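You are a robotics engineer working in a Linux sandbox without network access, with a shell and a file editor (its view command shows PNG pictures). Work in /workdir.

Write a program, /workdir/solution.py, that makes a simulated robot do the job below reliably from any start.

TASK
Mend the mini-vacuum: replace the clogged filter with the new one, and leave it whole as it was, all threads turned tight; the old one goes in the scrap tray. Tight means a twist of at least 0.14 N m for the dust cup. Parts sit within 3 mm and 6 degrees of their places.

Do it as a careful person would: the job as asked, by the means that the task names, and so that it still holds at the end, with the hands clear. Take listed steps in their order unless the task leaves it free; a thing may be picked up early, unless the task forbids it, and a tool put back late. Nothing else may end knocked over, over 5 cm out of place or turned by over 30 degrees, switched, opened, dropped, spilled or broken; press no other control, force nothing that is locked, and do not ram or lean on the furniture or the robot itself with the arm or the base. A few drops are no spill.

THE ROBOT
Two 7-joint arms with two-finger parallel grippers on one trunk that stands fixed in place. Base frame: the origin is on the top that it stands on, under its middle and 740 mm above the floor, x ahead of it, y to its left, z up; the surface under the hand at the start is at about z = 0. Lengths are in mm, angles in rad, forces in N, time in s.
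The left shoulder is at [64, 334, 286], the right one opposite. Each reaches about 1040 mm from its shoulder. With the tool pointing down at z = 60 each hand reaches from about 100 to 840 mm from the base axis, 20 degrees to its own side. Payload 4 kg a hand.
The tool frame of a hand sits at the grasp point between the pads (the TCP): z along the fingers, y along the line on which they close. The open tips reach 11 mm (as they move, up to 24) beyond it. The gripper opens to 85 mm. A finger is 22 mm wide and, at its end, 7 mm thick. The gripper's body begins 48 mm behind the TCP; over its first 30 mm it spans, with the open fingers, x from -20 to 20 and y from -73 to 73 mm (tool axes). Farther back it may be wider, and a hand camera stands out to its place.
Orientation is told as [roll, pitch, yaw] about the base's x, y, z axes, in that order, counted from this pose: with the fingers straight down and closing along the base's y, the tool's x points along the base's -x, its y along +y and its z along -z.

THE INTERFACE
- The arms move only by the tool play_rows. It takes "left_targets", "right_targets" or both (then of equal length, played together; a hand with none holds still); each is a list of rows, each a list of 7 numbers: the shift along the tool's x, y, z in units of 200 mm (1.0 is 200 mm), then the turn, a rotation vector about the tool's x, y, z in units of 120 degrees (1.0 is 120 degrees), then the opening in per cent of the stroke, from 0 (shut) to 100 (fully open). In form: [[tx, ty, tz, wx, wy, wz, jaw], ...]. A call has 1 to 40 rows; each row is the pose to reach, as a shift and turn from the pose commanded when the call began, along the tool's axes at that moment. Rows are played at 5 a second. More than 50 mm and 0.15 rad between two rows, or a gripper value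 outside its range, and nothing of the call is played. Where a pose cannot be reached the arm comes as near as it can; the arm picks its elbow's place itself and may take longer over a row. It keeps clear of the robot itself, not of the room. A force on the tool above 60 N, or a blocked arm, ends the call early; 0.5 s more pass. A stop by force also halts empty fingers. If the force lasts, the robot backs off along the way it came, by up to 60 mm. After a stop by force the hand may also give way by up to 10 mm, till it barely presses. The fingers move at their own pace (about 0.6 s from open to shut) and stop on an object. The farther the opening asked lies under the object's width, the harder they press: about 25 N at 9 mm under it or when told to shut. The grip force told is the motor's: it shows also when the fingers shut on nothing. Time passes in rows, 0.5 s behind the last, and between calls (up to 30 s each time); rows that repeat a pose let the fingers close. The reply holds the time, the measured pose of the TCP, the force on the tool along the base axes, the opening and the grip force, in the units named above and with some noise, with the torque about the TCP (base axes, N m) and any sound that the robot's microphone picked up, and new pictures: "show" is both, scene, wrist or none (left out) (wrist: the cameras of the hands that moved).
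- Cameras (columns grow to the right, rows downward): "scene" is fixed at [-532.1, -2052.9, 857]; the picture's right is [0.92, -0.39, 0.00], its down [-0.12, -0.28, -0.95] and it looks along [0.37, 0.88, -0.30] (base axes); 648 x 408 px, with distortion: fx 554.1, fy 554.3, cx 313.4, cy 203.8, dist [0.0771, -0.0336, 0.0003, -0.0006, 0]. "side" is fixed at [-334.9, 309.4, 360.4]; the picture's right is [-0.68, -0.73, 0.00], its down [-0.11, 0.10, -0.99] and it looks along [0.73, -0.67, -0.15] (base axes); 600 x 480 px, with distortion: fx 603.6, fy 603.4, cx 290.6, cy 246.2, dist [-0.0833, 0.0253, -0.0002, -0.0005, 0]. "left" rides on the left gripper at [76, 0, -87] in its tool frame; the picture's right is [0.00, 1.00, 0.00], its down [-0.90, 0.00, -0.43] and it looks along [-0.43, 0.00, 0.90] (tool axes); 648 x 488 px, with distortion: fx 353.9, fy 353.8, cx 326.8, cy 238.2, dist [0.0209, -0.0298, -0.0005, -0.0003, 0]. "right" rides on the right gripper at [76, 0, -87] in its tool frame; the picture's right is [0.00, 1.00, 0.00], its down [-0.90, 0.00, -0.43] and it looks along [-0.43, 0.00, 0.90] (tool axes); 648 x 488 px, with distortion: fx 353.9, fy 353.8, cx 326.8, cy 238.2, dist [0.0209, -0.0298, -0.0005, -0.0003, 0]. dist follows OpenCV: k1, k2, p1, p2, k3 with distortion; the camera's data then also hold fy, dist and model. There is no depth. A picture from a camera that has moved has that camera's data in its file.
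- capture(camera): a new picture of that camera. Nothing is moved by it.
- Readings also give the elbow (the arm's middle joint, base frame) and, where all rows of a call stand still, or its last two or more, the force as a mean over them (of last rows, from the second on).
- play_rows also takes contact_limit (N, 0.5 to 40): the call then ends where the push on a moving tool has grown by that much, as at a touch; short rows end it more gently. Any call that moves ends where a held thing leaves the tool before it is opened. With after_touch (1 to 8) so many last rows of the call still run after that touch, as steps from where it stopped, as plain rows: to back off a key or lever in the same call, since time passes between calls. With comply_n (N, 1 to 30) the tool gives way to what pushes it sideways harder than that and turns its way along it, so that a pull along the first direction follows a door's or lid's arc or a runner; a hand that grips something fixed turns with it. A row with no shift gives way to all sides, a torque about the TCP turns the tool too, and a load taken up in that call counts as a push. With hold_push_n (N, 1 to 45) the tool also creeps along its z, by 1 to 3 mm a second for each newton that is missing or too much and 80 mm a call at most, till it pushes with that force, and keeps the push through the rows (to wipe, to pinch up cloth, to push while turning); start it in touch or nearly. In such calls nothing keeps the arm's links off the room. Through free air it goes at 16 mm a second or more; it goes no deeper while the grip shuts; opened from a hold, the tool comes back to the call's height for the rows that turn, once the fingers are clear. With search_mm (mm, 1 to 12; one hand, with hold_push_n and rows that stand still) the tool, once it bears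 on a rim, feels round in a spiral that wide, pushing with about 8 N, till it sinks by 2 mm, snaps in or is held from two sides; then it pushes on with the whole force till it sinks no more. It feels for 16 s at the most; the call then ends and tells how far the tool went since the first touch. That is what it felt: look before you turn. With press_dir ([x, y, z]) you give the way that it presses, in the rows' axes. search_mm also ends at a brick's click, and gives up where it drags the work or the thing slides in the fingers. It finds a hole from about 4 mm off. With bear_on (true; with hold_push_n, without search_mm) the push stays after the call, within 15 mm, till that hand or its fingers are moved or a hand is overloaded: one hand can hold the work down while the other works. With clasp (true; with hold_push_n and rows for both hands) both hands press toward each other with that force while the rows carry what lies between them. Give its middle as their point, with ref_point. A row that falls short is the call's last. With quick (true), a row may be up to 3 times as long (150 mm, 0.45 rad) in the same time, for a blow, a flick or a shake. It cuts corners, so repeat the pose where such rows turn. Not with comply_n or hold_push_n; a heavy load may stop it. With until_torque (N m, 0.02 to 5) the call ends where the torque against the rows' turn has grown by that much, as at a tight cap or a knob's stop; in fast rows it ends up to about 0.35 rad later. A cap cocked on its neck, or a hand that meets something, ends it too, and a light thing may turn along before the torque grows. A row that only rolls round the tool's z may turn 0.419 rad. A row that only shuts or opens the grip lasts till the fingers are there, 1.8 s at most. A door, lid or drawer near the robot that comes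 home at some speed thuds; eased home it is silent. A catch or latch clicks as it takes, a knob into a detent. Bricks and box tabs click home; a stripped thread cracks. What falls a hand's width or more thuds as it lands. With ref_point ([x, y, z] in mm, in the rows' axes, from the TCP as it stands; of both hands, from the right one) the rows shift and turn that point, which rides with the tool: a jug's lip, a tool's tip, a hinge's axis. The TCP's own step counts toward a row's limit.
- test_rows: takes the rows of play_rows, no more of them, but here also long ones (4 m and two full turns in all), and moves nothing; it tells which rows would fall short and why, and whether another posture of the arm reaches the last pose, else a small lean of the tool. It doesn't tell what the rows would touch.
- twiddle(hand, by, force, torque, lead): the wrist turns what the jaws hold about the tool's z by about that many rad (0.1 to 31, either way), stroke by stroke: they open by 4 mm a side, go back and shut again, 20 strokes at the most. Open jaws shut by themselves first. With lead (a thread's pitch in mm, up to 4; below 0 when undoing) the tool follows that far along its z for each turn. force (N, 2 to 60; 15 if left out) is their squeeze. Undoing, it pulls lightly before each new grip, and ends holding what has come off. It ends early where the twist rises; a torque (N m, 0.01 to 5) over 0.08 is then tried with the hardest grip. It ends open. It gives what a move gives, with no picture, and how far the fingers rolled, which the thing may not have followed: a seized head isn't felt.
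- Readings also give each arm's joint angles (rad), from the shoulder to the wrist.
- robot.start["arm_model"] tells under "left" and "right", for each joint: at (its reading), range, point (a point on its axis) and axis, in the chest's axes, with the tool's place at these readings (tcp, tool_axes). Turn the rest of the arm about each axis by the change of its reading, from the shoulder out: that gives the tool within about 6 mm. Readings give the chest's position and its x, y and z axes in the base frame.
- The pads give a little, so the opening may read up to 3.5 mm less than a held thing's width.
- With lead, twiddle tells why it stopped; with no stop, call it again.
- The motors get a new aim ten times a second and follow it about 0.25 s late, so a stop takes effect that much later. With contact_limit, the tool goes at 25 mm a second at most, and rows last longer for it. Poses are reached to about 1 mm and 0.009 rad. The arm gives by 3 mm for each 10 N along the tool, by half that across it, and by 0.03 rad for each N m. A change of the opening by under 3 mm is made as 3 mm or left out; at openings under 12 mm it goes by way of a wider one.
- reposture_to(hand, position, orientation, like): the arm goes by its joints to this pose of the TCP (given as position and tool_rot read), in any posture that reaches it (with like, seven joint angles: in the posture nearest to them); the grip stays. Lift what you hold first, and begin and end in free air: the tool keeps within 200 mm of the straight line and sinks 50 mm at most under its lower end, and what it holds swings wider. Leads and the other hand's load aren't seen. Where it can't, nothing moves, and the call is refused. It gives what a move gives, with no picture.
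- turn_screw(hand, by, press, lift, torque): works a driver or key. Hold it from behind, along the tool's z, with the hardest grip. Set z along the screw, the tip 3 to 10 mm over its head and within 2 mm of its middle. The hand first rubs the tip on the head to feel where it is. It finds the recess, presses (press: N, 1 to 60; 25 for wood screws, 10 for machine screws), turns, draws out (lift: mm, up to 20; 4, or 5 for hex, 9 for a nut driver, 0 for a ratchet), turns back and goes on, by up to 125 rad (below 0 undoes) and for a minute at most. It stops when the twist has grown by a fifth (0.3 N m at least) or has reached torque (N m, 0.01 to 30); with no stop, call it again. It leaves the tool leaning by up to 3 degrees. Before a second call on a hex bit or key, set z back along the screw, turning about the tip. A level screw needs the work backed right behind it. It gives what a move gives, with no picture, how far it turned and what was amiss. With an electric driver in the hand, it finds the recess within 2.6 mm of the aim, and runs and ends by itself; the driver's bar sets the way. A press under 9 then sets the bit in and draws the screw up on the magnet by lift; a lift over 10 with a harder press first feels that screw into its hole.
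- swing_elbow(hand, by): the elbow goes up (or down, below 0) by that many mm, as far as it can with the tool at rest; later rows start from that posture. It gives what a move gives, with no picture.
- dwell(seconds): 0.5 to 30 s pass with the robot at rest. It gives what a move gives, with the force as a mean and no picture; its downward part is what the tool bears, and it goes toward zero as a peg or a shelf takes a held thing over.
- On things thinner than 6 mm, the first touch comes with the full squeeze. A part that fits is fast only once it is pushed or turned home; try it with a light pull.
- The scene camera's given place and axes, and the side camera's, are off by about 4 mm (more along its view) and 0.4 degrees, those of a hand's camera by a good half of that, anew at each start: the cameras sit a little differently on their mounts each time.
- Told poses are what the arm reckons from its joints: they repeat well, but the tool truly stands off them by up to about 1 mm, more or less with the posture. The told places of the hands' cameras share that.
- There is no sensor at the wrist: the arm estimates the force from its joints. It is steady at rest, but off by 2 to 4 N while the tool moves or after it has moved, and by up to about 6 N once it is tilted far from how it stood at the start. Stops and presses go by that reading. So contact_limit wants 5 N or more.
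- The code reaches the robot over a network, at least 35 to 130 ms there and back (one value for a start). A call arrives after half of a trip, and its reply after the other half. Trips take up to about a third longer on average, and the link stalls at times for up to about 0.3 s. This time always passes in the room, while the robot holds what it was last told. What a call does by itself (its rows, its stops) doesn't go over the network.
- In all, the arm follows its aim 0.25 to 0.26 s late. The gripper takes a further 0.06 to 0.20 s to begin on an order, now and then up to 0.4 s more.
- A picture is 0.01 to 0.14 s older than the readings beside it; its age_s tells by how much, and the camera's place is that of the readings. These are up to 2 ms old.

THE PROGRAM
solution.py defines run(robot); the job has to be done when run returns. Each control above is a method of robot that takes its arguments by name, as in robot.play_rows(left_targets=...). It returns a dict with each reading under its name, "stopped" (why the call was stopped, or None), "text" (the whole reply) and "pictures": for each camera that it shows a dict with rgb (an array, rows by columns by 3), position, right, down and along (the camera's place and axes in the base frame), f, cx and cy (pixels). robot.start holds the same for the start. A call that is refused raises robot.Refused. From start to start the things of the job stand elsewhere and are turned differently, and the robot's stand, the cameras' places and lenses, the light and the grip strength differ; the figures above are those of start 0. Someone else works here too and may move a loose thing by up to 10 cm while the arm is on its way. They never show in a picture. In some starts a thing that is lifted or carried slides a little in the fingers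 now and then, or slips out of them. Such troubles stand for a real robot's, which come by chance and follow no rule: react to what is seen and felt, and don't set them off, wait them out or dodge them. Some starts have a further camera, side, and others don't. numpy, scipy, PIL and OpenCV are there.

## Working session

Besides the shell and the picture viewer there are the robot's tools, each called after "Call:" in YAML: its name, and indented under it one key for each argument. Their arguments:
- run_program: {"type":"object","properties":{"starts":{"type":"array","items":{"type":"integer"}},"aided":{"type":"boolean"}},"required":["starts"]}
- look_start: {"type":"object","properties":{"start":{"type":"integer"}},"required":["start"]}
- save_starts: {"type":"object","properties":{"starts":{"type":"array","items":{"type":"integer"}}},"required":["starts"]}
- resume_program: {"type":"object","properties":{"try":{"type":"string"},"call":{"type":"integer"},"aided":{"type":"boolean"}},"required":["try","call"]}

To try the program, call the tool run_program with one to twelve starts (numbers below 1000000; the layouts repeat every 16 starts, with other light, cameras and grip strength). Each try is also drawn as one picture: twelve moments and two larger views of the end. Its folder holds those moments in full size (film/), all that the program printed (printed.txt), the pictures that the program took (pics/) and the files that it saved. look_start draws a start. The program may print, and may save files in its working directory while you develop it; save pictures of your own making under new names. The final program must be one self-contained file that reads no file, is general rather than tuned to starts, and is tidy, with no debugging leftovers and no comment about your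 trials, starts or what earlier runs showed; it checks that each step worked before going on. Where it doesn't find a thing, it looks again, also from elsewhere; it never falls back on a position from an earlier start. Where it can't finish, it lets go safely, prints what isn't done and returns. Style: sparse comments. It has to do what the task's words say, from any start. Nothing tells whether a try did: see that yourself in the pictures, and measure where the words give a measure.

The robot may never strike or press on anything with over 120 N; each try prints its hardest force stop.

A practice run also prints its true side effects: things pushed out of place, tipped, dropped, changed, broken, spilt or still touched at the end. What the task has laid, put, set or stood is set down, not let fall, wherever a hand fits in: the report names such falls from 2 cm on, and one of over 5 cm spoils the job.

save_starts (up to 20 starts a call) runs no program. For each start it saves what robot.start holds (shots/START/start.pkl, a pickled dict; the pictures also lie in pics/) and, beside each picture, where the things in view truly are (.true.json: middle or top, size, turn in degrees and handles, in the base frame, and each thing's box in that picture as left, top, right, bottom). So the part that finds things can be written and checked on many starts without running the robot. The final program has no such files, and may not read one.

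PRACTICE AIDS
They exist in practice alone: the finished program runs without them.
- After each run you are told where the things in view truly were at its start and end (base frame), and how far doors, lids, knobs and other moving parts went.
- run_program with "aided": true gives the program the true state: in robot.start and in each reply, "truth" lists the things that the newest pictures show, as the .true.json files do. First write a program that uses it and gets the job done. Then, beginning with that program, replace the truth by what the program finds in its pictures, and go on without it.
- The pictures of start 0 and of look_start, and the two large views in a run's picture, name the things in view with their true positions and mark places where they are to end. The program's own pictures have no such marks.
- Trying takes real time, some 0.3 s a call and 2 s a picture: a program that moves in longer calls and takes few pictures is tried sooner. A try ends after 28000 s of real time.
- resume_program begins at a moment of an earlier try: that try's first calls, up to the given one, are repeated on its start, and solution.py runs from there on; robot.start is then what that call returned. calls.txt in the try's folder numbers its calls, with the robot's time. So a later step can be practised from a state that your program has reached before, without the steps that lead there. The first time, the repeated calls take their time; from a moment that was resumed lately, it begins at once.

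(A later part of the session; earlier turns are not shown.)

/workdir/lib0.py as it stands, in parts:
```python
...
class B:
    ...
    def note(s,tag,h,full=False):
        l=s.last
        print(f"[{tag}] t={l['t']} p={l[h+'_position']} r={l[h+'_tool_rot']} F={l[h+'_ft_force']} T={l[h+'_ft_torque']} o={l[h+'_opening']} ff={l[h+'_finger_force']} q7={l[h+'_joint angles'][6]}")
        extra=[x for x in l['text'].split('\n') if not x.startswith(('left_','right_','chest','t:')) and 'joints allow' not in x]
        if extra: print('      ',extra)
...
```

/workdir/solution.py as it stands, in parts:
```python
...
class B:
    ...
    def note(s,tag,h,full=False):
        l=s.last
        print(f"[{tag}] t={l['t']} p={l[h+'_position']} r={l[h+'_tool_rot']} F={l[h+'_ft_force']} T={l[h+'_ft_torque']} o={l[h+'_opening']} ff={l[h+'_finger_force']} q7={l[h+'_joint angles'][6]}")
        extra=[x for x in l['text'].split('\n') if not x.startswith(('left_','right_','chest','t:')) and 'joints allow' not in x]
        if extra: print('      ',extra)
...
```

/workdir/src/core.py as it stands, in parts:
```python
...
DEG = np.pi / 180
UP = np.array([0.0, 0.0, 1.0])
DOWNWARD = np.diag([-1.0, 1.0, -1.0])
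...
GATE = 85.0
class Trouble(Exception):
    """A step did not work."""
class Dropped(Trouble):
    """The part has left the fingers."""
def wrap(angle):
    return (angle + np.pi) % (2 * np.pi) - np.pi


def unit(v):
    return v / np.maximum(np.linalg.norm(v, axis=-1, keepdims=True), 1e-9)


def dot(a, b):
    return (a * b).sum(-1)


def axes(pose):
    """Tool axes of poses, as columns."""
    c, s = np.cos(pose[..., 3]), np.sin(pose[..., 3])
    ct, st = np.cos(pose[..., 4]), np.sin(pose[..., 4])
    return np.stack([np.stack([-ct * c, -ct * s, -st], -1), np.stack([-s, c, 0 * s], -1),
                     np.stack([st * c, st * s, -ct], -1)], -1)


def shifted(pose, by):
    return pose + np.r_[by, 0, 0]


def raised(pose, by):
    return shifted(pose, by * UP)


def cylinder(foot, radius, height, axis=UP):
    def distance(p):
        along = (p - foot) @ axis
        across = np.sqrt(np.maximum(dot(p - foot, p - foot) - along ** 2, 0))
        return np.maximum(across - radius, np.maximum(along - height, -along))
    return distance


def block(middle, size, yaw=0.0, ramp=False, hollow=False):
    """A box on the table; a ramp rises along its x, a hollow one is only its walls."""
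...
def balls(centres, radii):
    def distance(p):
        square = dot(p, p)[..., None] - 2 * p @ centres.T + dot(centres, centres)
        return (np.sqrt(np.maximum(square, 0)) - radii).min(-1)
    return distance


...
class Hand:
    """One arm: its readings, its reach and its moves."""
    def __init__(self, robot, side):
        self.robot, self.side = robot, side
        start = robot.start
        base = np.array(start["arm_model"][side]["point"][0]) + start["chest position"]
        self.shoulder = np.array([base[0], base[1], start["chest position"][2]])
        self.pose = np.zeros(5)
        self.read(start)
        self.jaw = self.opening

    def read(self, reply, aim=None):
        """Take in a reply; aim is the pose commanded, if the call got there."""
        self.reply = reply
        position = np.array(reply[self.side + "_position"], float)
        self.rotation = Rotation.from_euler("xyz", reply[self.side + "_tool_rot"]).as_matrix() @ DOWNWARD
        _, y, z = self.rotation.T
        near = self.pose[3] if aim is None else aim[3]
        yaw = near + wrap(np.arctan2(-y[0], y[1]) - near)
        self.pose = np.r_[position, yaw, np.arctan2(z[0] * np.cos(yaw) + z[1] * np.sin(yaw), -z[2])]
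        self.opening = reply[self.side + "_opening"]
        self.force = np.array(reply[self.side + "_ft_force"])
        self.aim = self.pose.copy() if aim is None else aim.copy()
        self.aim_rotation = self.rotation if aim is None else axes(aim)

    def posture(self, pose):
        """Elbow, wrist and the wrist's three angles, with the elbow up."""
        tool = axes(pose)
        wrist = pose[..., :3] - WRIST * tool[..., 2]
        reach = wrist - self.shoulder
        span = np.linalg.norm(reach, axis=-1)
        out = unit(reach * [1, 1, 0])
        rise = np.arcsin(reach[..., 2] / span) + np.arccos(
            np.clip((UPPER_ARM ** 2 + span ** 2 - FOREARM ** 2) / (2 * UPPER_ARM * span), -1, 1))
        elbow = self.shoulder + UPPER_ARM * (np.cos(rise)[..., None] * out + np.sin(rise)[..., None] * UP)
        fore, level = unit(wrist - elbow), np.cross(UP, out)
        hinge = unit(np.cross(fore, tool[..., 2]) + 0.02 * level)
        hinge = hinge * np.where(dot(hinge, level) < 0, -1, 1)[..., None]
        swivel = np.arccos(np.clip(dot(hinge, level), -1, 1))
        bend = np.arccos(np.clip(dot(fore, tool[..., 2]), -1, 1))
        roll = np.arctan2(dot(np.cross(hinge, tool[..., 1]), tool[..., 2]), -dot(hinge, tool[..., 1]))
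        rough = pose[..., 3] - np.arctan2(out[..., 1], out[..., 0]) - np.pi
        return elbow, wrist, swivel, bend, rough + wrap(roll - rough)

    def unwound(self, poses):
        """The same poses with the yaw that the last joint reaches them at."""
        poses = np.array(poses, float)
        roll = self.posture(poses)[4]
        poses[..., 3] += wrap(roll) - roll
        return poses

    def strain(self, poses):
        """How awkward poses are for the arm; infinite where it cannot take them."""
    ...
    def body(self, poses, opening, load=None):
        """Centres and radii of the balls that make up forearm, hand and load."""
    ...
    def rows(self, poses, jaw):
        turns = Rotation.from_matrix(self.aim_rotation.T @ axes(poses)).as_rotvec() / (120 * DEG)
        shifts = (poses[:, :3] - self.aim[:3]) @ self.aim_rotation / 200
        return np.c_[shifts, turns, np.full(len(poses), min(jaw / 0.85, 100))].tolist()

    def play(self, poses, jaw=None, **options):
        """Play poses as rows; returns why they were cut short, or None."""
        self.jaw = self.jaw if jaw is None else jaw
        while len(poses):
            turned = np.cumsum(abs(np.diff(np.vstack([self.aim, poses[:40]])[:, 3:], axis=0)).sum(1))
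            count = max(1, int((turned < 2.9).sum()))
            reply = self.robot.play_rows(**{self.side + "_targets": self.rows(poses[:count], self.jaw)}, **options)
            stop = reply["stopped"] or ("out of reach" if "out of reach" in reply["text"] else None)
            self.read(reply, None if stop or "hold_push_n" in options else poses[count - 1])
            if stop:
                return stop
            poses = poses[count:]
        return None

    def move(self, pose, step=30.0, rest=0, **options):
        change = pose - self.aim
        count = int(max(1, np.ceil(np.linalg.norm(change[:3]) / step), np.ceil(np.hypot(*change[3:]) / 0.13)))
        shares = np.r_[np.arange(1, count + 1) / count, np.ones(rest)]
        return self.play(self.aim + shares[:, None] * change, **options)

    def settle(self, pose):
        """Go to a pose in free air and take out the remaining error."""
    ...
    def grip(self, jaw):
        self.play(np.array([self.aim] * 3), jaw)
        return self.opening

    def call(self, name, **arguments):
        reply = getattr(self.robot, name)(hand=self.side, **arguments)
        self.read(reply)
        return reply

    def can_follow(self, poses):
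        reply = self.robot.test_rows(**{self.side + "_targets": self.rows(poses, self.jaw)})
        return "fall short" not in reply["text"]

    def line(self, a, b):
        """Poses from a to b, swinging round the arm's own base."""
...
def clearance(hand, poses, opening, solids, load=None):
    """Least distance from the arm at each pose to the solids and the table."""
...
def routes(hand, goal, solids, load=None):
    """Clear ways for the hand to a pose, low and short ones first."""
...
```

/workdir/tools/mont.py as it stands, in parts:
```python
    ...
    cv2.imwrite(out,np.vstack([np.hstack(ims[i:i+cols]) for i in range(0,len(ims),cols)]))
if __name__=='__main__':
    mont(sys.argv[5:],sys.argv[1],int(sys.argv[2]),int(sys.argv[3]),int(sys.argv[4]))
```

```bash
cd /workdir/src && python3 - <<'E'
s=open('core.py').read()
s=s.replace('''        turns = Rotation.from_matrix(self.aim_rotation.T @ axes(poses)).as_rotvec() / (120 * DEG)
        shifts = (poses[:, :3] - self.aim[:3]) @ self.aim_rotation / 200
        return np.c_[shifts, turns, np.full(len(poses), min(jaw / 0.85, 100))].tolist()
''','''        turns = Rotation.from_matrix(self.aim_rotation.T @ axes(poses)).as_rotvec()
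        for before, turn in zip(turns, turns[1:]):
            if np.linalg.norm(turn - before) > np.pi:
                turn -= 2 * np.pi * unit(turn)
        shifts = (poses[:, :3] - self.aim[:3]) @ self.aim_rotation / 200
        return np.c_[shifts, turns / (120 * DEG), np.full(len(poses), min(jaw / 0.85, 100))].tolist()
''')
s=s.replace('''        while len(poses):
            turned = np.cumsum(abs(np.diff(np.vstack([self.aim, poses[:40]])[:, 3:], axis=0)).sum(1))
            count = max(1, int((turned < 2.9).sum()))
            reply = self.robot.play_rows(**{self.side + "_targets": self.rows(poses[:count], self.jaw)}, **options)
            stop = reply["stopped"] or ("out of reach" if "out of reach" in reply["text"] else None)
            self.read(reply, None if stop or "hold_push_n" in options else poses[count - 1])
            if stop:
                return stop
            poses = poses[count:]
        return None
''','''        for first in range(0, len(poses), 40):
            batch = poses[first:first + 40]
            reply = self.robot.play_rows(**{self.side + "_targets": self.rows(batch, self.jaw)}, **options)
            stop = reply["stopped"] or ("out of reach" if "out of reach" in reply["text"] else None)
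            self.read(reply, None if stop or "hold_push_n" in options else batch[-1])
            if stop:
                return stop
        return None
''')
s=s.replace('''        near = self.pose[3] if aim is None else aim[3]
        yaw = near + wrap(np.arctan2(-y[0], y[1]) - near)
        self.pose = np.r_[position, yaw, np.arctan2(z[0] * np.cos(yaw) + z[1] * np.sin(yaw), -z[2])]
''','''        yaw = np.arctan2(-y[0], y[1])
        self.pose = self.unwound(np.r_[position, yaw, np.arctan2(z[0] * np.cos(yaw) + z[1] * np.sin(yaw), -z[2])])
''')
s=s.replace('''        self.pose = np.zeros(5)
        self.read(start)''','''        self.read(start)''')
s=s.replace('''    def can_follow(self, poses):
        reply = self.robot.test_rows(**{self.side + "_targets": self.rows(poses, self.jaw)})
''','''    def can_follow(self, poses):
        some = poses[np.unique(np.linspace(0, len(poses) - 1, 40).round().astype(int))]
        reply = self.robot.test_rows(**{self.side + "_targets": self.rows(some, self.jaw)})
''')
open('core.py','w').write(s)
E
cat > parts.py <<'E'


@dataclass(eq=False)
class Part:
    """A round part: its measures, and where it is believed to be."""
    name: str
    radius: float
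    height: float
    seat: float
    grip: float
    colour: str
    foot: np.ndarray = None
    axis: np.ndarray = None
    fitted: bool = False

    def solids(self):
        shapes = [cylinder(self.foot, self.radius, self.height + (9 if self.colour == "dark" else 0), self.axis)]
        return shapes + ([cylinder(self.foot, 16, 131, self.axis)] if self.colour == "dark" else [])

    def load(self, foot, axis):
        """Balls along the part."""
        heights = np.linspace(self.radius * 0.7, self.height - self.radius * 0.7, 4)
        return np.c_[foot + heights[:, None] * axis, np.full(4, self.radius * 1.15)]


def bench(stand):
    """The stand, and keep-out volumes round its work strip: other stations, leaflets and the wall."""
    x, y = stand
    foot = np.array([x, y, 0.0])
    return [cylinder(foot, 46, 14), cylinder(foot, 38, 52), block(stand, (132, 26, 14)),
            block((x + 40, y + 350), (320, 396, 58)), block((x + 80, y + 209), (178, 80, 88)),
            block((x, y - 435), (400, 400, 58)), block((x + 105, y - 460), (193, 430, 268), ramp=True),
            block((x + 290, y + 170), (193, 1040, 268), ramp=True), block((x + 550, y), (200, 3000, 2000))]


def trunk():
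    mast = unit(np.array([-0.25, 0.0, 1.0]))
    return [cylinder(np.zeros(3), 56, 130), cylinder(90 * UP, 45, 900, mast)]
E
cat > job.py <<'E'


YAWS = np.arange(0, 360, 10) * DEG
TILTS = np.array([0, 10, -10, 20, -20, 30, -30, 40, -40, 50, -50]) * DEG
HOLD_HEIGHT, HOLD_TILT, HOLD_SHORT = 102.0, -78 * DEG, 7.0
PITCH, TURNS = 4.0, 1.5


def spread(points, yaws, tilts):
    """All poses with these TCP points, yaws and tilts."""
    points = np.atleast_2d(points)
    index, yaw, tilt = (grid.ravel() for grid in np.meshgrid(np.arange(len(points)), yaws, tilts, indexing="ij"))
    return np.c_[points[index], yaw, tilt]


class Job:
    def __init__(self, robot):
        self.robot = robot
        self.left, self.right = Hand(robot, "left"), Hand(robot, "right")
        self.cup = Part("dust cup", 28, 77, 118, 85, "dark")
        self.shroud = Part("mesh shroud", 21.5, 60, 118, 42, "orange")
        self.sleeve = Part("foam sleeve", 18, 44, 118, 40, "blue")
        self.old = Part("clogged filter", 13, 60, 110, 50, "brown")
        self.new = Part("new filter", 13, 60, 110, 50, "white")
        self.parts = [self.cup, self.shroud, self.sleeve, self.old, self.new]
        self.stand = self.tray = self.held = self.in_hand = None
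        self.holding_motor = False
        self.eyes = Eyes(robot)

    # ---- planning

    def solids(self, hand, without=(), other_arm=True, motor=True):
        other = self.left if hand is self.right else self.right
        found = trunk() + [cylinder(hand.shoulder * [1, 1, 0], 49, 320)]
        if other_arm:
            found.append(balls(*other.body(other.pose, other.opening)))
        if self.stand is None:
            return found + [block((400, -200), (500, 900, 268))]
        found += bench(self.stand)
        if motor:
            found.append(cylinder(np.r_[self.stand, 0], 28, 129))
        if self.tray is not None:
            found.append(block(self.tray[:2], (122, 102, 31), self.tray[2], hollow=True))
        for part in self.parts:
            if part.foot is not None and part is not self.held and part not in without:
                found += part.solids()
        return found

    def rate(self, poses, opening, solids, least=5.0):
        """Cost of working at each pose, coming down from above; infinite where it won't do."""
        hand = self.right
        cost = np.maximum(hand.strain(poses), hand.strain(raised(poses, GATE)))
        fine = np.flatnonzero(np.isfinite(cost))
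        for batch in np.array_split(fine, len(fine) // 500 + 1):
            room = np.min([clearance(hand, raised(poses[batch], up), opening, solids) for up in (0, 40, GATE)], 0)
            cost[batch] += np.where(room < least, np.inf, 3 * np.exp(-np.maximum(room - least, 0) / 9))
        return cost + 2 * poses[:, 4] ** 2 + 0.4 * (abs(poses[:, 4]) > 0.05)

    def at_stand(self, part, poses):
        """Cost of poses on the vacuum's axis, where the fingers work close to the neck."""
        fitted = [other for other in self.parts if other.fitted] + [part]
        cost = self.rate(poses, 2 * part.radius + 18, self.solids(self.right, fitted, motor=False), least=0)
        low = poses[:, 2] - 23.5 * np.cos(poses[:, 4]) - 11 * abs(np.sin(poses[:, 4]))
        return np.where(low > 131, cost, np.inf)

    def grasps(self, part):
        """Poses to grip a standing part at, with their cost."""
        tilts = TILTS[:1] if part is self.cup else TILTS
        poses = self.right.unwound(spread(part.foot + part.grip * UP, YAWS, tilts))
        if part.fitted:
            return poses, self.at_stand(part, poses)
        return poses, self.rate(poses, 2 * part.radius + 18, self.solids(self.right, [part]))

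    def placings(self, feet, in_hand, yaws=YAWS):
        """Poses that stand a part, held that way, upright with its foot at these points."""
        foot, axis = in_hand
        poses = spread(feet, yaws, [np.arctan2(-axis[0], -axis[2])])
        poses[:, :3] -= axes(poses) @ foot
        return self.right.unwound(poses)

    def tray_spots(self):
        c, s = np.cos(self.tray[2]), np.sin(self.tray[2])
        offsets = np.array([(x, y) for x in (0, -14, 14, -27, 27) for y in (0, -16, 16)])
        return np.c_[self.tray[:2] + offsets @ [[c, s], [-s, c]], np.full(len(offsets), 4.0)], offsets

    def scrap_placings(self, part, in_hand):
        feet, offsets = self.tray_spots()
        poses = self.placings(feet, in_hand)
        cost = self.rate(poses, 2 * part.radius + 18, self.solids(self.right, [part]))
        return poses, cost + np.repeat(np.linalg.norm(offsets, axis=1), len(YAWS)) / 30

    def parking_placings(self, part, in_hand):
        """Poses that stand a part on bare table, away from everything that is needed later."""
        x, y = np.meshgrid(np.arange(-170, 190, 14), np.arange(-205, 125, 14))
        feet = np.c_[self.stand + np.c_[x.ravel(), y.ravel()], np.zeros(x.size)]
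        solids = self.solids(self.right, [part])
        apart = np.min([solid(feet + 8 * UP) for solid in solids], 0) - part.radius
        if self.tray is not None:
            apart = np.minimum(apart, block(self.tray[:2], (122, 102, 31), self.tray[2])(feet) - part.radius)
        keep = (apart > 14) & self.eyes.bare(feet, part.radius + 6)
        feet, apart = feet[keep], apart[keep]
        crowding = 2 * np.exp(-apart / 20)
        for other in self.parts:
            if other is not part and other.foot is not None:
                crowding += (9 if other is self.new else 3) * np.exp(-np.linalg.norm(feet[:, :2] - other.foot[:2], axis=1) / 55)
        if self.tray is not None:
            crowding += 5 * np.exp(-np.linalg.norm(feet[:, :2] - self.tray[:2], axis=1) / 55)
        yaws = YAWS[::2]
        poses = self.placings(feet, in_hand, yaws)
        return poses, self.rate(poses, 2 * part.radius + 18, solids, least=10) + np.repeat(crowding, len(yaws))

    def fit_placings(self, part, in_hand):
        poses = self.placings(np.r_[self.stand, part.seat], in_hand)
        return poses, self.at_stand(part, poses)

    def choose_grasp(self, part, placings):
        """Grasps in order of merit, with the tilt chosen so that the part can be put where it goes."""
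        poses, cost = self.grasps(part)
        best = np.inf
        total = np.full(len(poses), np.inf)
        for tilt in TILTS:
            same = abs(poses[:, 4] - tilt) < 1e-6
            if not same.any() or cost[same].min() + 2 * tilt ** 2 + 0.5 > best or np.isinf(cost[same].min()):
                continue
            tool = axes(np.array([0, 0, 0, 0, tilt]))
            onward = placings(part, (-part.grip * tool[2], tool[2]))[1].min(initial=np.inf)
            total[same] = cost[same] + onward
            best = total.min()
        return poses, total

    # ---- moving

    def load(self):
        return None if self.held is None else self.held.load(*self.in_hand)

    def travel(self, hand, goal, then=None):
        """Go to a pose by a clear way, if the arm can, and can go on from there to a further pose."""
        load = self.load() if hand is self.right else None
        for _, poses in zip(range(5), routes(hand, goal, self.solids(hand), load)):
            if hand.can_follow(poses if then is None else np.vstack([poses, hand.line(goal, then)])):
                stop = hand.play(poses)
                if hand is self.right:
                    self.check_held()
                if stop:
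                    raise Trouble(f"the {hand.side} arm was stopped on its way: {stop}")
                return True
        return False

    def go_above(self, poses, cost):
        """Go to the gate above the best of these poses that can be reached."""
        cost = cost.copy()
        for _ in range(8):
            if not np.isfinite(cost).any():
                break
            best = poses[np.argmin(cost)]
            if self.travel(self.right, raised(best, GATE), then=best):
                return best
            cost += 2 * np.exp(-np.linalg.norm((poses - best) / [30, 30, 30, 0.4, 0.2], axis=1))
            cost[(poses == best).all(1)] = np.inf
        raise Trouble("no clear way for the right hand")

    def check_held(self):
        if self.held is not None and self.right.opening < 2 * self.held.radius - 6:
            part, self.held = self.held, None
            part.foot = None
            raise Dropped(f"the {part.name} slipped out of the fingers")

    def look(self):
        return self.eyes.view(self.right)

    # ---- the left hand

    def ready_left(self):
        """Bend the left wrist over, so that it can grip from the side with its camera on top."""
        left = self.left
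        if not self.travel(left, left.unwound([440, 230, 450, 165 * DEG, -30 * DEG])):
            raise Trouble("the left arm cannot get out of the way")
        self.waiting = left.unwound([530, 190, 440, 160 * DEG, HOLD_TILT])
        turn = Rotation.from_matrix(axes(self.waiting) @ DOWNWARD).as_euler("xyz")
        left.call("reposture_to", position=self.waiting[:3].tolist(), orientation=turn.tolist(),
                  like=[0.25, 0.1, 0.0, 2.2, 0.2, -0.8, 0.0])

    def hold_motor(self):
        if self.holding_motor:
            return
        left = self.left
        poses = left.unwound(spread(np.r_[self.stand, HOLD_HEIGHT], np.arange(40, 125, 5) * DEG, [HOLD_TILT]))
        ahead = axes(poses)[:, :, 2]
        poses[:, :3] -= HOLD_SHORT * ahead
        gates = poses - np.c_[70 * ahead, np.zeros((len(poses), 2))]
        solids = self.solids(left, [part for part in self.parts if part.fitted], other_arm=False, motor=False)
        room = np.min([clearance(left, poses + share * (gates - poses), 85, solids) for share in (0, 0.5, 1)], 0)
        cost = left.strain(poses) + np.exp(-room / 8) + (poses[:, 3] - 70 * DEG) ** 2
        for best in np.argsort(cost)[:4]:
            if room[best] > -2 and self.travel(left, gates[best], then=poses[best]):
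                break
        else:
            raise Trouble("the left hand cannot get at the motor unit")
        self.left_gate = gates[best]
        left.move(poses[best] + 0.1 * (gates[best] - poses[best]), step=5, contact_limit=10)
        left.settle(poses[best])
        self.holding_motor = True
        if abs(left.grip(0) - 55) > 4:
            raise Trouble("the left hand has not got hold of the motor unit")

    def release_motor(self):
        if self.holding_motor:
            self.left.grip(85)
            self.holding_motor = False
            self.left.move(self.left_gate, step=15)
            if not self.travel(self.left, self.waiting):
                raise Trouble("the left arm cannot get out of the way")

    # ---- the right hand

    def survey(self):
        for pose in ([340, -250, 380, 180 * DEG, 0], [300, -330, 380, 100 * DEG, 0], [300, -150, 380, 250 * DEG, 0]):
            if self.travel(self.right, self.right.unwound(pose)):
                self.look()
        self.stand = self.eyes.find_stand()
        self.tray = self.eyes.find_tray()
        self.eyes.find(self.new)
        for part in (self.cup, self.shroud, self.sleeve, self.old):
            part.foot, part.axis, part.fitted = np.r_[self.stand, part.seat], UP, True

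    def grasp(self, part, placings):
        right = self.right
        right.grip(2 * part.radius + 18)
        for _ in range(5):
            pose = self.go_above(*self.choose_grasp(part, placings))
            believed = part.foot
            self.look()
            if not self.eyes.find(part):
                raise Dropped(f"the {part.name} is not where it was")
            if np.linalg.norm(part.foot - believed) < 5:
                break
        else:
            raise Trouble(f"the {part.name} does not stay put")
        pose = shifted(pose, (part.foot - believed) * [1, 1, 0])
        if right.move(raised(pose, 5), step=5, contact_limit=8):
            raise Trouble(f"the fingers met something beside the {part.name}")
        right.settle(pose)
        if abs(right.grip(0) - 2 * part.radius) > 3.5:
            raise Trouble(f"the fingers missed the {part.name}")
        self.held = part
        self.feel_in_hand()

    def feel_in_hand(self):
        self.look()
        self.in_hand = self.eyes.in_hand(self.held, self.right)

    def lift(self):
        right = self.right
        top = raised(right.aim, GATE)
        stop = right.move(raised(right.aim, 16), step=3, contact_limit=12)
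        self.check_held()
        if stop:
            raise Trouble(f"the {self.held.name} is stuck")
        self.held.fitted = False
        right.move(top, step=12)
        self.check_held()
        self.feel_in_hand()

    def lower(self, poses, cost):
        """Bring the held part down to the best of these poses till it touches; returns how far short it is."""
        right = self.right
        planned = self.go_above(poses, cost)
        foot = planned[:3] + axes(planned) @ self.in_hand[0]
        self.feel_in_hand()
        pose = self.placings(foot, self.in_hand, [planned[3]])[0]
        right.settle(raised(pose, GATE - 8))
        stop = right.move(raised(pose, 22), step=5, contact_limit=7) or right.settle(raised(pose, 21))
        stop = stop or right.move(raised(pose, -4), step=1.8, contact_limit=6)
        self.check_held()
        return foot, right.pose[2] - pose[2]

    def let_go(self, foot):
        part, right = self.held, self.right
        right.grip(2 * part.radius + 18)
        self.held, part.foot, part.axis = None, foot, UP
        right.move(raised(right.aim, GATE), step=12)
        self.look()
        if not self.eyes.find(part) or np.linalg.norm(part.foot - foot) > 5:
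            raise Dropped(f"the {part.name} did not stay where it was put")

    def put(self, part, placings):
        foot, short = self.lower(*placings(part, self.in_hand))
        if short > 3:
            self.right.play(np.array([self.right.aim] * 2), hold_push_n=8, search_mm=4)
        self.let_go(foot)

    def transfer(self, part, placings):
        self.grasp(part, placings)
        self.lift()
        self.put(part, placings)
        part.fitted = placings == self.fit_placings

    def unscrew(self):
        self.hold_motor()
        self.grasp(self.cup, self.parking_placings)
        for _ in range(3):
            reply = self.right.call("twiddle", by=-14, force=25, lead=-PITCH)
            if "come off" in reply["text"]:
                break
        self.right.grip(0)
        self.feel_in_hand()
        self.lift()
        self.put(self.cup, self.parking_placings)
        self.release_motor()

    def screw_on(self):
        self.hold_motor()
        self.grasp(self.cup, self.fit_placings)
        self.lift()
        foot, short = self.lower(*self.fit_placings(self.cup, self.in_hand))
        reply = self.right.call("twiddle", by=14, force=25, lead=PITCH, torque=0.22)
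        self.let_go(foot)
        self.cup.fitted = True
        self.release_motor()

    def run(self):
        self.ready_left()
        self.survey()
        self.unscrew()
        self.transfer(self.shroud, self.parking_placings)
        self.transfer(self.sleeve, self.parking_placings)
        self.transfer(self.old, self.scrap_placings)
        for part in (self.new, self.sleeve, self.shroud):
            self.transfer(part, self.fit_placings)
        self.screw_on()


def run(robot):
    Job(robot).run()
E
cat > truth_eyes.py <<'E'


class Eyes:
    def __init__(s, robot): s.robot=robot; s.truth={}; s.now={}
    def view(s, hand):
        r=s.robot.capture(camera=hand.side); s.now={t['name']:t for t in r['truth']}; s.truth.update(s.now)
    def bare(s, feet, radius): return np.ones(len(feet),bool)
    def find_stand(s): return np.array(s.truth['vacuum motor unit']['centre'][:2])
    def find_tray(s): t=s.truth['scrap tray']; return np.r_[t['centre'][:2],t['yaw']*DEG]
    def get(s,part):
        t=s.truth.get(part.name)
        if t is None: return None
        if t['tilt']>15: raise Trouble(f'tipped {t}')
        return np.r_[t['centre'][:2],t['foot_top_z'][0]]
    def find(s, part):
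        f=s.get(part)
        if f is None: return False
        if part.fitted or f[2]>100: f[2]=part.seat
        part.foot,part.axis=f,UP
        return True
    def in_hand(s, part, hand):
        f=s.get(part); R=axes(hand.pose); foot=R.T@(f-hand.pose[:3]); foot[1]=0
        print('   in hand',part.name,foot.round(1),s.truth[part.name]['tilt'])
        return foot,R.T@UP
E
cat > dev.py <<'E'


# ---------------- dev shim
import json as _json, time as _time, traceback as _tb, sys as _sys
class _Log:
    def __init__(s, robot):
        s._r=robot; s.start=robot.start; s.Refused=robot.Refused; s.n=0; s.shots={}; s.was={}; s.t=0
    def __getattr__(s, name):
        f=getattr(s._r,name)
        def g(**kw):
            who=[]; fr=_sys._getframe(1)
            while fr is not None and len(who)<12:
                if fr.f_code.co_name not in('play','move','call','g','run','view','look','<listcomp>','can_follow','<module>','_run') and fr.f_code.co_filename==_sys._getframe(0).f_code.co_filename: who.append(fr.f_code.co_name)
                fr=fr.f_back
            who='<'.join(who[:3])
            try: r=f(**kw)
            except s.Refused as e:
                print(f'REFUSED {name} {who}: {e}'); raise
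            s.n+=1
            if name=='capture':
                s.shots[s.n]={'who':who,'truth':r.get('truth'),'cam':kw['camera'],'reply':s.last,'note':dict(NOTE)}
                ch=[]
                for t in r.get('truth') or []:
                    if 'centre' not in t: continue
                    o=s.was.get(t['name']); s.was[t['name']]=t
                    if o is not None and (np.abs(np.subtract(o['centre'],t['centre'])).max()>1.5 or abs(o['tilt']-t['tilt'])>1) and 'nozzle' not in t['name']:
                        ch.append(f"{t['name']} {[int(x) for x in t['centre']]} y{t['yaw']:.0f} t{t['tilt']}")
                print(f'{s.n} PIC {who}', '; '.join(ch))
            elif name=='test_rows':
                if 'fall short' in r['text']: print(f"{s.n} test {who}: {r['text'][:200]}")
            else:
                h=kw.get('hand') or ('left' if 'left_targets' in kw else 'right'); s.t=r['t']
                s.last={k:v for k,v in r.items() if k.startswith(('left_','right_'))}
                extra=[x for x in r['text'].split('\n') if not x.startswith(('left_','right_','chest','t:')) and 'joints allow' not in x]
                f1=lambda v:' '.join(f'{x:.1f}' for x in v); f2=lambda v:' '.join(f'{x:.2f}' for x in v)
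                print(f"{s.n} t{r['t']:.0f} {h[0].upper()} {name[:5]} {who} p[{f1(r[h+'_position'])}] r[{f2(r[h+'_tool_rot'])}] F[{f1(r[h+'_ft_force'])}] o{r[h+'_opening']} q[{f1(r[h+'_joint angles'])}]", *extra)
            return r
        return g
NOTE={}
_run=run
def run(robot):
    L=_Log(robot); t0=_time.time(); c0=_time.process_time()
    try: _run(L)
    except Exception:
        _tb.print_exc(file=_sys.stdout)
        try:
            for c in('right','left','scene'): L.capture(camera=c)
        except Exception: pass
    _json.dump(L.shots,open('shots.json','w'))
    print(f'END calls {L.n} sim {L.t:.0f}s real {_time.time()-t0:.0f}s cpu {_time.process_time()-c0:.0f}s')
E
cat > ../build.sh <<'E'
#!/bin/bash
# build.sh truth|dev|final
cd /workdir/src
case $1 in
 truth) cat core.py parts.py truth_eyes.py job.py dev.py ;;
 dev) cat core.py parts.py eyes.py job.py dev.py ;;
 final) cat core.py parts.py eyes.py job.py ;;
esac > ../solution.py
python3 -c "import ast;ast.parse(open('/workdir/solution.py').read())" && wc -l ../solution.py
E
chmod +x ../build.sh; ../build.sh truth; cd ..; grep -h "TRUE" runs/013_start0/printed.txt | head -3 | cut -c1-400; python3 -c "
import pickle
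d=pickle.load(open('runs/013_start0/r2.pkl','rb'))
for t in d['truth']:
    if any(k in t['name'] for k in ('filter','sleeve','shroud','cup','stand')): print(t)"
```

```text
711 ../solution.py
      TRUE vacuum motor u [229.0, -200.0, 69.0] y-91.0 t0 [56.0, 56.0, 121.0]; new filter [144.0, -363.0, 30.0] y-21.0 t0 [26.0, 26.0, 60.0]; foam sleeve [229.0, -200.0, 140.0] y-91.0 t0 [36.0, 36.0, 44.0]; mesh shroud [401.0, -191.0, 30.0] y-91.0 t0 [43.0, 43.0, 60.0]; dust cup [401.0, -280.0, 50.0] y-179.0 t0 [56.0, 56.0, 100.0]; clogged filter [229.0, -200.0, 140.0] y-91.0 t0 [26.0, 26.0, 60.0]
      TRUE vacuum motor u [229.0, -200.0, 69.0] y-91.0 t0; new filter [144.0, -363.0, 30.0] y-21.0 t0; foam sleeve [229.0, -200.0, 206.0] y-91.0 t0; mesh shroud [401.0, -191.0, 30.0] y-91.0 t0; dust cup [401.0, -280.0, 50.0] y-179.0 t0; clogged filter [229.0, -200.0, 140.0] y-91.0 t0
      TRUE vacuum motor u [229.0, -199.0, 69.0] y-89.0 t1; new filter [144.0, -363.0, 30.0] y-21.0 t0; foam sleeve [332.0, -210.0, 22.0] y-158.0 t0; mesh shroud [401.0, -191.0, 30.0] y-91.0 t0; dust cup [401.0, -280.0, 50.0] y-179.0 t0; clogged filter [228.0, -198.0, 141.0] y-90.0 t1
{'name': 'new filter', 'centre': [144.0, -363.0, 30.0], 'size': [26.0, 26.0, 60.0], 'yaw': -21.0, 'tilt': 0, 'foot_top_z': [0.0, 60.0]}
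{'name': 'foam sleeve', 'centre': [332.0, -210.0, 22.0], 'size': [36.0, 36.0, 44.0], 'yaw': -158.0, 'tilt': 0, 'foot_top_z': [0.0, 44.0]}
{'name': 'mesh shroud', 'centre': [401.0, -191.0, 30.0], 'size': [43.0, 43.0, 60.0], 'yaw': -91.0, 'tilt': 0, 'foot_top_z': [0.0, 60.0]}
{'name': 'dust cup', 'centre': [401.0, -280.0, 50.0], 'size': [56.0, 56.0, 100.0], 'yaw': -179.0, 'tilt': 0, 'foot_top_z': [0.0, 100.0]}
{'name': 'clogged filter', 'centre': [228.0, -198.0, 141.0], 'size': [26.0, 26.0, 60.0], 'yaw': -90.0, 'tilt': 1, 'foot_top_z': [110.0, 171.0]}
{'name': 'dosing cup', 'centre': [155.0, -5.0, 28.0], 'size': [35.0, 35.0, 56.0], 'yaw': -90.0, 'tilt': 0, 'foot_top_z': [0.0, 56.0]}
```

Call:
run_program:
  starts: [0]
  aided: true

```text
start 0: the program ran to its end; ended at 26 s after 15 calls; force stops 0; side effects: none; picture: runs/017_start0/film.png
truly, at the start (base frame, mm): vacuum motor unit middle [230.0, -200.0, 69.0], turned -90.0 degrees; new filter middle [144.0, -363.0, 30.0], turned -21.0 degrees; dust cup middle [230.0, -200.0, 168.0], turned -90.0 degrees; crevice nozzle middle [230.0, -200.0, 227.0], turned -90.0 degrees; scrap top [274.0, -344.0, 4.0], turned -104.0 degrees; light switch rocker middle [685.0, -650.0, 453.0], turned to 7.0 degrees (shut -7.0, open 7.0); mophead leaflet middle [339.0, -660.0, 133.0], turned -90.0 degrees; green spray head middle [385.0, 9.0, 56.0], turned -90.0 degrees; blue spray head middle [310.0, 9.0, 56.0], turned -90.0 degrees; scrap tray middle [274.0, -344.0, 15.0], turned -104.0 degrees; yellow spray head middle [235.0, 9.0, 56.0], turned -90.0 degrees; vacuum leaflet middle [563.0, -239.0, 133.0], turned -90.0 degrees; peg board middle [310.0, 5.0, 26.0], turned -90.0 degrees; swivel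 post middle [120.0, -450.0, 28.0], turned 0.0 degrees
truly, at the end (base frame, mm): vacuum motor unit middle [230.0, -200.0, 69.0], turned -90.0 degrees; new filter middle [144.0, -363.0, 30.0], turned -21.0 degrees; dust cup middle [230.0, -200.0, 168.0], turned -90.0 degrees; crevice nozzle middle [230.0, -200.0, 227.0], turned -90.0 degrees; scrap top [274.0, -344.0, 4.0], turned -104.0 degrees; blue spray head middle [310.0, 9.0, 56.0], turned -90.0 degrees; yellow spray head middle [235.0, 9.0, 56.0], turned -90.0 degrees; green spray head middle [385.0, 9.0, 56.0], turned -90.0 degrees; sprayer leaflet middle [569.0, 250.0, 133.0], turned -90.0 degrees; vacuum leaflet middle [563.0, -239.0, 133.0], turned -90.0 degrees; peg board middle [310.0, 5.0, 26.0], turned -90.0 degrees; dosing cup middle [155.0, -5.0, 28.0], turned -90.0 degrees; scrap tray middle [274.0, -344.0, 15.0], turned -104.0 degrees; green screw collar middle [155.0, 70.0, 18.0], turned -90.0 degrees
truly, parts that move: light switch rocker turns from -7 (shut) to 7 (open) degrees: 7 at the start, 7 to 7 on the way, 7 at the end
2 t6 L play_ travel<ready_left p[440.1 230.2 450.6] r[0.00 0.53 2.88] F[-0.3 -1.7 -0.9] o85.2 q[0.5 -0.2 0.2 1.7 0.1 1.1 -0.1]
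3 t11 L repos ready_left p[529.8 190.0 440.1] r[-0.02 1.36 2.77] F[-0.1 -1.5 -1.8] o85.2 q[0.2 -0.1 0.0 2.4 0.3 -0.5 -0.3]
5 t17 R play_ travel<survey p[339.9 -250.0 380.0] r[0.00 0.00 -3.14] F[0.1 1.6 2.0] o85.2 q[0.5 -0.1 0.2 1.7 0.0 1.5 -0.3]
6 PIC survey 
8 t20 R play_ travel<survey p[299.8 -330.2 380.2] r[-0.01 -0.00 1.74] F[0.4 1.1 0.4] o85.2 q[0.3 -0.2 0.2 1.8 0.0 1.5 -1.5]
9 PIC survey 
11 t25 R play_ travel<survey p[300.4 -149.3 380.0] r[0.00 0.00 -1.92] F[0.3 -0.2 2.1] o85.2 q[0.7 -0.0 0.0 1.7 0.0 1.5 0.6]
12 PIC survey 
Traceback (most recent call last):
  File "solution.py", line 704, in run
    try: _run(L)
         ~~~~^^^
  File "solution.py", line 661, in run
    Job(robot).run()
    ~~~~~~~~~~~~~~^^
  File "solution.py", line 651, in run
    self.unscrew()
    ~~~~~~~~~~~~^^
  File "solution.py", line 626, in unscrew
    self.hold_motor()
    ~~~~~~~~~~~~~~~^^
  File "solution.py", line 525, in hold_motor
    raise Trouble("the left hand cannot get at the motor unit")
<run_path>.Trouble: the left hand cannot get at the motor unit
13 PIC  
14 PIC  
15 PIC  
END calls 15 sim 25s real 20s cpu 0s
```

```bash
cd /workdir; cat > tools/fake.py <<'E'
"""kinematic stand-in for planner tests: python3 tools/fake.py [layouts...] (uses truth build)"""
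import sys,pickle,json,glob,numpy as np,time,traceback
from scipy.spatial.transform import Rotation as Rot
R0=np.diag([-1.,1,-1])
def src(*names): return ''.join(open(f'/workdir/src/{n}.py').read() for n in names)
G={'__name__':'sol'}; 
import types; m=types.ModuleType('sol'); sys.modules['sol']=m; G=m.__dict__
exec(compile(src('core','parts','truth_eyes','job'),'sol','exec'),G)
def layout(i):
    T={}
    for f in glob.glob(f'/workdir/shots/{i}/pics/*.true.json'):
        for t in json.load(open(f))['things']: T[t['name']]=t
    return T['vacuum motor unit']['centre'][:2],T['new filter']['centre'][:2],T['scrap tray']['centre'][:2]+[T['scrap tray']['yaw']]
class Fake:
    class Refused(Exception): pass
    def __init__(s,i,V,F,T):
        s.start=pickle.load(open(f'/workdir/shots/{i}/start.pkl','rb')); s.T=T; s.V=V
        s.p={h:np.array(s.start[h+'_position']) for h in('left','right')}; s.R={h:np.eye(3)@R0 for h in s.p}; s.o={h:85. for h in s.p}
        s.things={'dust cup':[np.r_[V,118.],56,85],'mesh shroud':[np.r_[V,118.],43,42],'foam sleeve':[np.r_[V,118.],35,40],'clogged filter':[np.r_[V,110.],26,50],'new filter':[np.r_[F,0.],26,50]}
        s.held=None; s.log=[]; s.n=0
    def reply(s,text='',stopped=None):
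        r={'stopped':stopped,'text':text,'t':0}
        for h in s.p: r.update({h+'_position':list(s.p[h]),h+'_tool_rot':list(Rot.from_matrix(s.R[h]@R0).as_euler('xyz')),h+'_opening':s.o[h],h+'_ft_force':[0,0,0],h+'_ft_torque':[0,0,0]})
        return r
    def test_rows(s,**k): return {'text':''}
    def play_rows(s,**k):
        s.n+=1
        h='left' if 'left_targets' in k else 'right'; rows=np.array(k[h+'_targets']); p,R=s.p[h],s.R[h]; lp,lR=p,R; stop=None
        assert len(rows)<=40
        for r in rows:
            q=p+R@r[:3]*200; Q=R@Rot.from_rotvec(r[3:6]*np.radians(120)).as_matrix()
            assert np.linalg.norm(q-lp)<50 and np.linalg.norm(Rot.from_matrix(lR.T@Q).as_rotvec())<(0.15 if abs(lR[:,2]@Q[:,2]-1)>1e-6 else .419),'row too long'
            if h=='right' and s.held:
                f=q+Q@s.off; seat={'dust cup':118 if s.tight else 124,'mesh shroud':118,'foam sleeve':118}.get(s.held,110) if np.hypot(*(f[:2]-s.V))<10 else (4 if np.hypot(*(f[:2]-s.T[:2]))<45 else 0)
                if f[2]<seat-.5 and k.get('contact_limit'): q[2]+=seat-f[2]; stop='touch'
                s.things[s.held][0]=q+Q@s.off
            lp,lR=q,Q
            if stop: break
        s.p[h],s.R[h]=lp,lR; j=rows[-1,6]*.85
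        if h=='left': s.o[h]=max(j,55) if lp[2]<110 else j
        elif s.held:
            if j>s.o[h]+2: s.log.append(('put',s.held,lp,lR)); s.held=None; s.o[h]=j
        else:
            s.o[h]=j
            for n,(f,w,g) in s.things.items():
                if j<w and np.linalg.norm(f+[0,0,g]-lp)<(8 if n=='dust cup' else 4): s.held=n; s.off=lR.T@(f-lp); s.o[h]=w; s.log.append(('take',n,lp,lR)); break
        return s.reply(stopped=stop)
    tight=True
    def reposture_to(s,hand,position,orientation,like): s.p[hand]=np.array(position); s.R[hand]=Rot.from_euler('xyz',orientation).as_matrix()@R0; return s.reply()
    def twiddle(s,hand,by,**k):
        dz=6 if by<0 else -6; s.tight=by>0; s.p[hand]=s.p[hand]+[0,0,dz]; s.things['dust cup'][0][2]+=dz
        if by>0: s.held=None; s.o[hand]=70
        return s.reply('it has come off its thread and is still held' if by<0 else 'the twist at the wrist rose to the torque asked for')
    def capture(s,camera):
        tr=[{'name':n,'centre':list(f),'foot_top_z':[f[2],0],'tilt':0,'yaw':0} for n,(f,w,g) in s.things.items()]
        return {'truth':tr+[{'name':'vacuum motor unit','centre':list(s.V)+[0]},{'name':'scrap tray','centre':list(s.T[:2])+[0],'yaw':s.T[2]}]}
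def go(i,V,F,T,verbose=True):
    r=Fake(i%16,np.array(V,float),np.array(F,float),np.array(T,float)); t=time.time(); G['print']=lambda *a:None; err=''
    try: G['Job'](r).run()
    except Exception as e: err=repr(e)+(traceback.format_exc() if not isinstance(e,G['Trouble']) else '')
    def f(e):
        k,n,p,R=e; yaw=np.arctan2(-R[0,1],R[1,1]); tilt=np.arctan2(R[0,2]*np.cos(yaw)+R[1,2]*np.sin(yaw),-R[2,2])
        return f"{k[0]}:{n.split()[0][:3]}"+(f"({p[0]-V[0]:.0f},{p[1]-V[1]:.0f})" if np.hypot(*(p[:2]-V))>10 else '')+f"{np.degrees(yaw):.0f}"+(f"/{np.degrees(tilt):.0f}" if abs(tilt)>.02 else '')
    if verbose or err: print(i,V,np.subtract(F,V),np.subtract(T[:2],V),f'{time.time()-t:.1f}s n{r.n}',' '.join(map(f,r.log)),err)
    return r,err
if __name__=='__main__':
    for i in map(int,sys.argv[1:] or range(16)): go(i,*layout(i))
E
cat > /tmp/a.py <<'E'
import sys; sys.path.insert(0,'/workdir/tools')
from fake import *
V,F,T=layout(0); r=Fake(0,np.array(V),np.array(F),np.array(T)); J=G['Job'](r); J.ready_left(); J.survey()
globals().update({k:v for k,v in G.items() if not k.startswith('__')})
np.set_printoptions(precision=1,suppress=True,linewidth=200)
left=J.left
poses = left.unwound(spread(np.r_[J.stand, HOLD_HEIGHT], np.arange(40, 125, 5) * DEG, [HOLD_TILT]))
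ahead = axes(poses)[:, :, 2]
poses[:, :3] -= HOLD_SHORT * ahead
gates = poses - np.c_[70 * ahead, np.zeros((len(poses), 2))]
solids = J.solids(left, [part for part in J.parts if part.fitted], other_arm=False, motor=False)
for s in solids: print(np.min([clearance(left, poses + share * (gates - poses), 85, [s]) for share in (0, 0.5, 1)], 0))
print(left.strain(poses), left.posture(poses)[2:])
print(clearance(left,gates,85,J.solids(left)), J.right.pose)
E
python3 /tmp/a.py
```

```text
[64.1 64.1 64.1 64.1 64.1 64.1 64.1 64.1 64.1 64.1 64.1 64.1 64.1 64.1 45.9 24.1 -0.8]
[64.1 64.1 64.1 64.1 64.1 64.1 64.1 64.1 64.1 64.1 64.1 64.1 64.1 64.1 64.1 37.4 -4.3]
[64.1 64.1 64.1 64.1 64.1 64.1 64.1 64.1 64.1 64.1 64.1 64.1 64.1 64.1 64.1 64.1 64.1]
[48.1 48.1 48.1 48.1 48.1 48.1 48.1 48.1 48.1 48.1 48.1 48.1 48.1 48.1 48.1 48.1 48.1]
[32.1 32.1 32.1 32.1 32.1 32.1 32.1 32.1 32.1 32.1 32.1 32.1 32.1 32.1 32.1 32.1 32.1]
[48.1 48.1 48.2 54.2 59.5 64.  64.1 64.1 64.1 64.1 64.1 64.1 64.1 64.1 64.1 64.  59.5]
[18.6 18.6 14.5 11.4 11.4 11.4 11.4 11.4 11.4 11.4 11.4 11.4 11.4 11.4 11.4 11.4 11.4]
[ 14.9  13.8   5.3  -4.3 -11.4 -11.4 -11.4 -11.4 -11.4 -11.4 -11.4 -11.4  -2.6   4.    7.6  15.8  20.4]
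[64.1 64.1 64.1 64.1 64.1 64.1 64.1 64.1 64.1 64.1 64.1 64.1 64.1 64.1 64.1 64.1 64.1]
[64.1 64.1 64.1 64.1 64.1 64.1 64.1 64.1 64.1 64.1 64.1 64.1 64.1 64.1 64.1 64.1 64.1]
[-13.2   4.6  24.1  45.1  64.1  64.1  64.1  64.1  64.1  64.1  64.1  64.1  64.1  64.1  64.1  64.1  64.1]
[64.1 64.1 64.1 64.1 64.1 64.1 64.1 64.1 64.1 64.1 64.1 64.1 64.1 64.1 64.1 64.1 64.1]
[59.2 59.2 59.2 59.2 59.2 59.2 59.5 63.7 64.1 64.1 64.1 64.1 64.1 63.4 61.5 59.2 59.2]
[64.1 64.1 64.1 64.1 64.1 64.1 64.1 64.1 64.1 64.1 64.1 64.1 64.1 64.1 64.1 64.1 64.1]
[2.8 3.1 3.3 inf 0.  0.  0.  0.  0.  0.  0.  0.  0.2 0.4 0.4 0.3 0. ] (array([1.3, 1.4, 1.5, 1.6, 1.5, 1.3, 1.2, 1.1, 0.9, 0.8, 0.7, 0.5, 0.3, 0.1, 0.1, 0.3, 0.5]), array([1.5, 1.4, 1.4, 1.4, 1.3, 1.3, 1.4, 1.4, 1.5, 1.5, 1.6, 1.7, 1.8, 1.8, 1.8, 1.8, 1.7]), array([-2.7, -2.8, -2.8, -2.9,  0.1,  0.1, -0. , -0.1, -0.2, -0.2, -0.2, -0.2, -0.1, -0.1,  0. ,  0.1,  0.2]))
[-13.2   4.6   5.3  -4.3 -11.4 -11.4 -11.4 -11.4 -11.4 -11.4 -11.4 -11.4  -2.6  10.7  10.7  18.6  -4.3] [ 300.  -150.   380.     4.4   -0. ]
```

```bash
cd /workdir; python3 - <<'E'
s=open('src/core.py').read()
s=s.replace('''        hinge = hinge * np.where(dot(hinge, level) < 0, -1, 1)[..., None]
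''','''        bent_over = pose[..., 4] < -1 if self.side == "left" else dot(hinge, level) < 0
        hinge = hinge * np.where(bent_over, -1, 1)[..., None]
''')
open('src/core.py','w').write(s)
s=open('src/job.py').read()
s=s.replace("np.c_[70 * ahead, np.zeros","np.c_[40 * ahead - 45 * UP, np.zeros")
open('src/job.py','w').write(s)
E
python3 tools/fake.py
```

```text
0 [230.0, -200.0] [ -86. -163.] [  44. -144.] 4.4s n131 t:dus-140 p:dus(138,-37)140 t:mes-140 p:mes(124,89)-100 t:foa-150/10 p:foa(-114,89)-100/10 t:clo-140/10 p:clo(44,-144)170/10 t:new(-86,-163)160/40 p:new-150/40 t:foa(-114,89)-100/10 p:foa-150/10 t:mes(124,89)-110 p:mes-140 t:dus(138,-37)150 Traceback (most recent call last):
  File "/workdir/tools/fake.py", line 67, in <module>
    for i in map(int,sys.argv[1:] or range(16)): go(i,*layout(i))
                                                       ~~~~~~^^^
  File "/workdir/tools/fake.py", line 13, in layout
    return T['vacuum motor unit']['centre'][:2],T['new filter']['centre'][:2],T['scrap tray']['centre'][:2]+[T['scrap tray']['yaw']]
                                                                              ~^^^^^^^^^^^^^^
KeyError: 'scrap tray'
```

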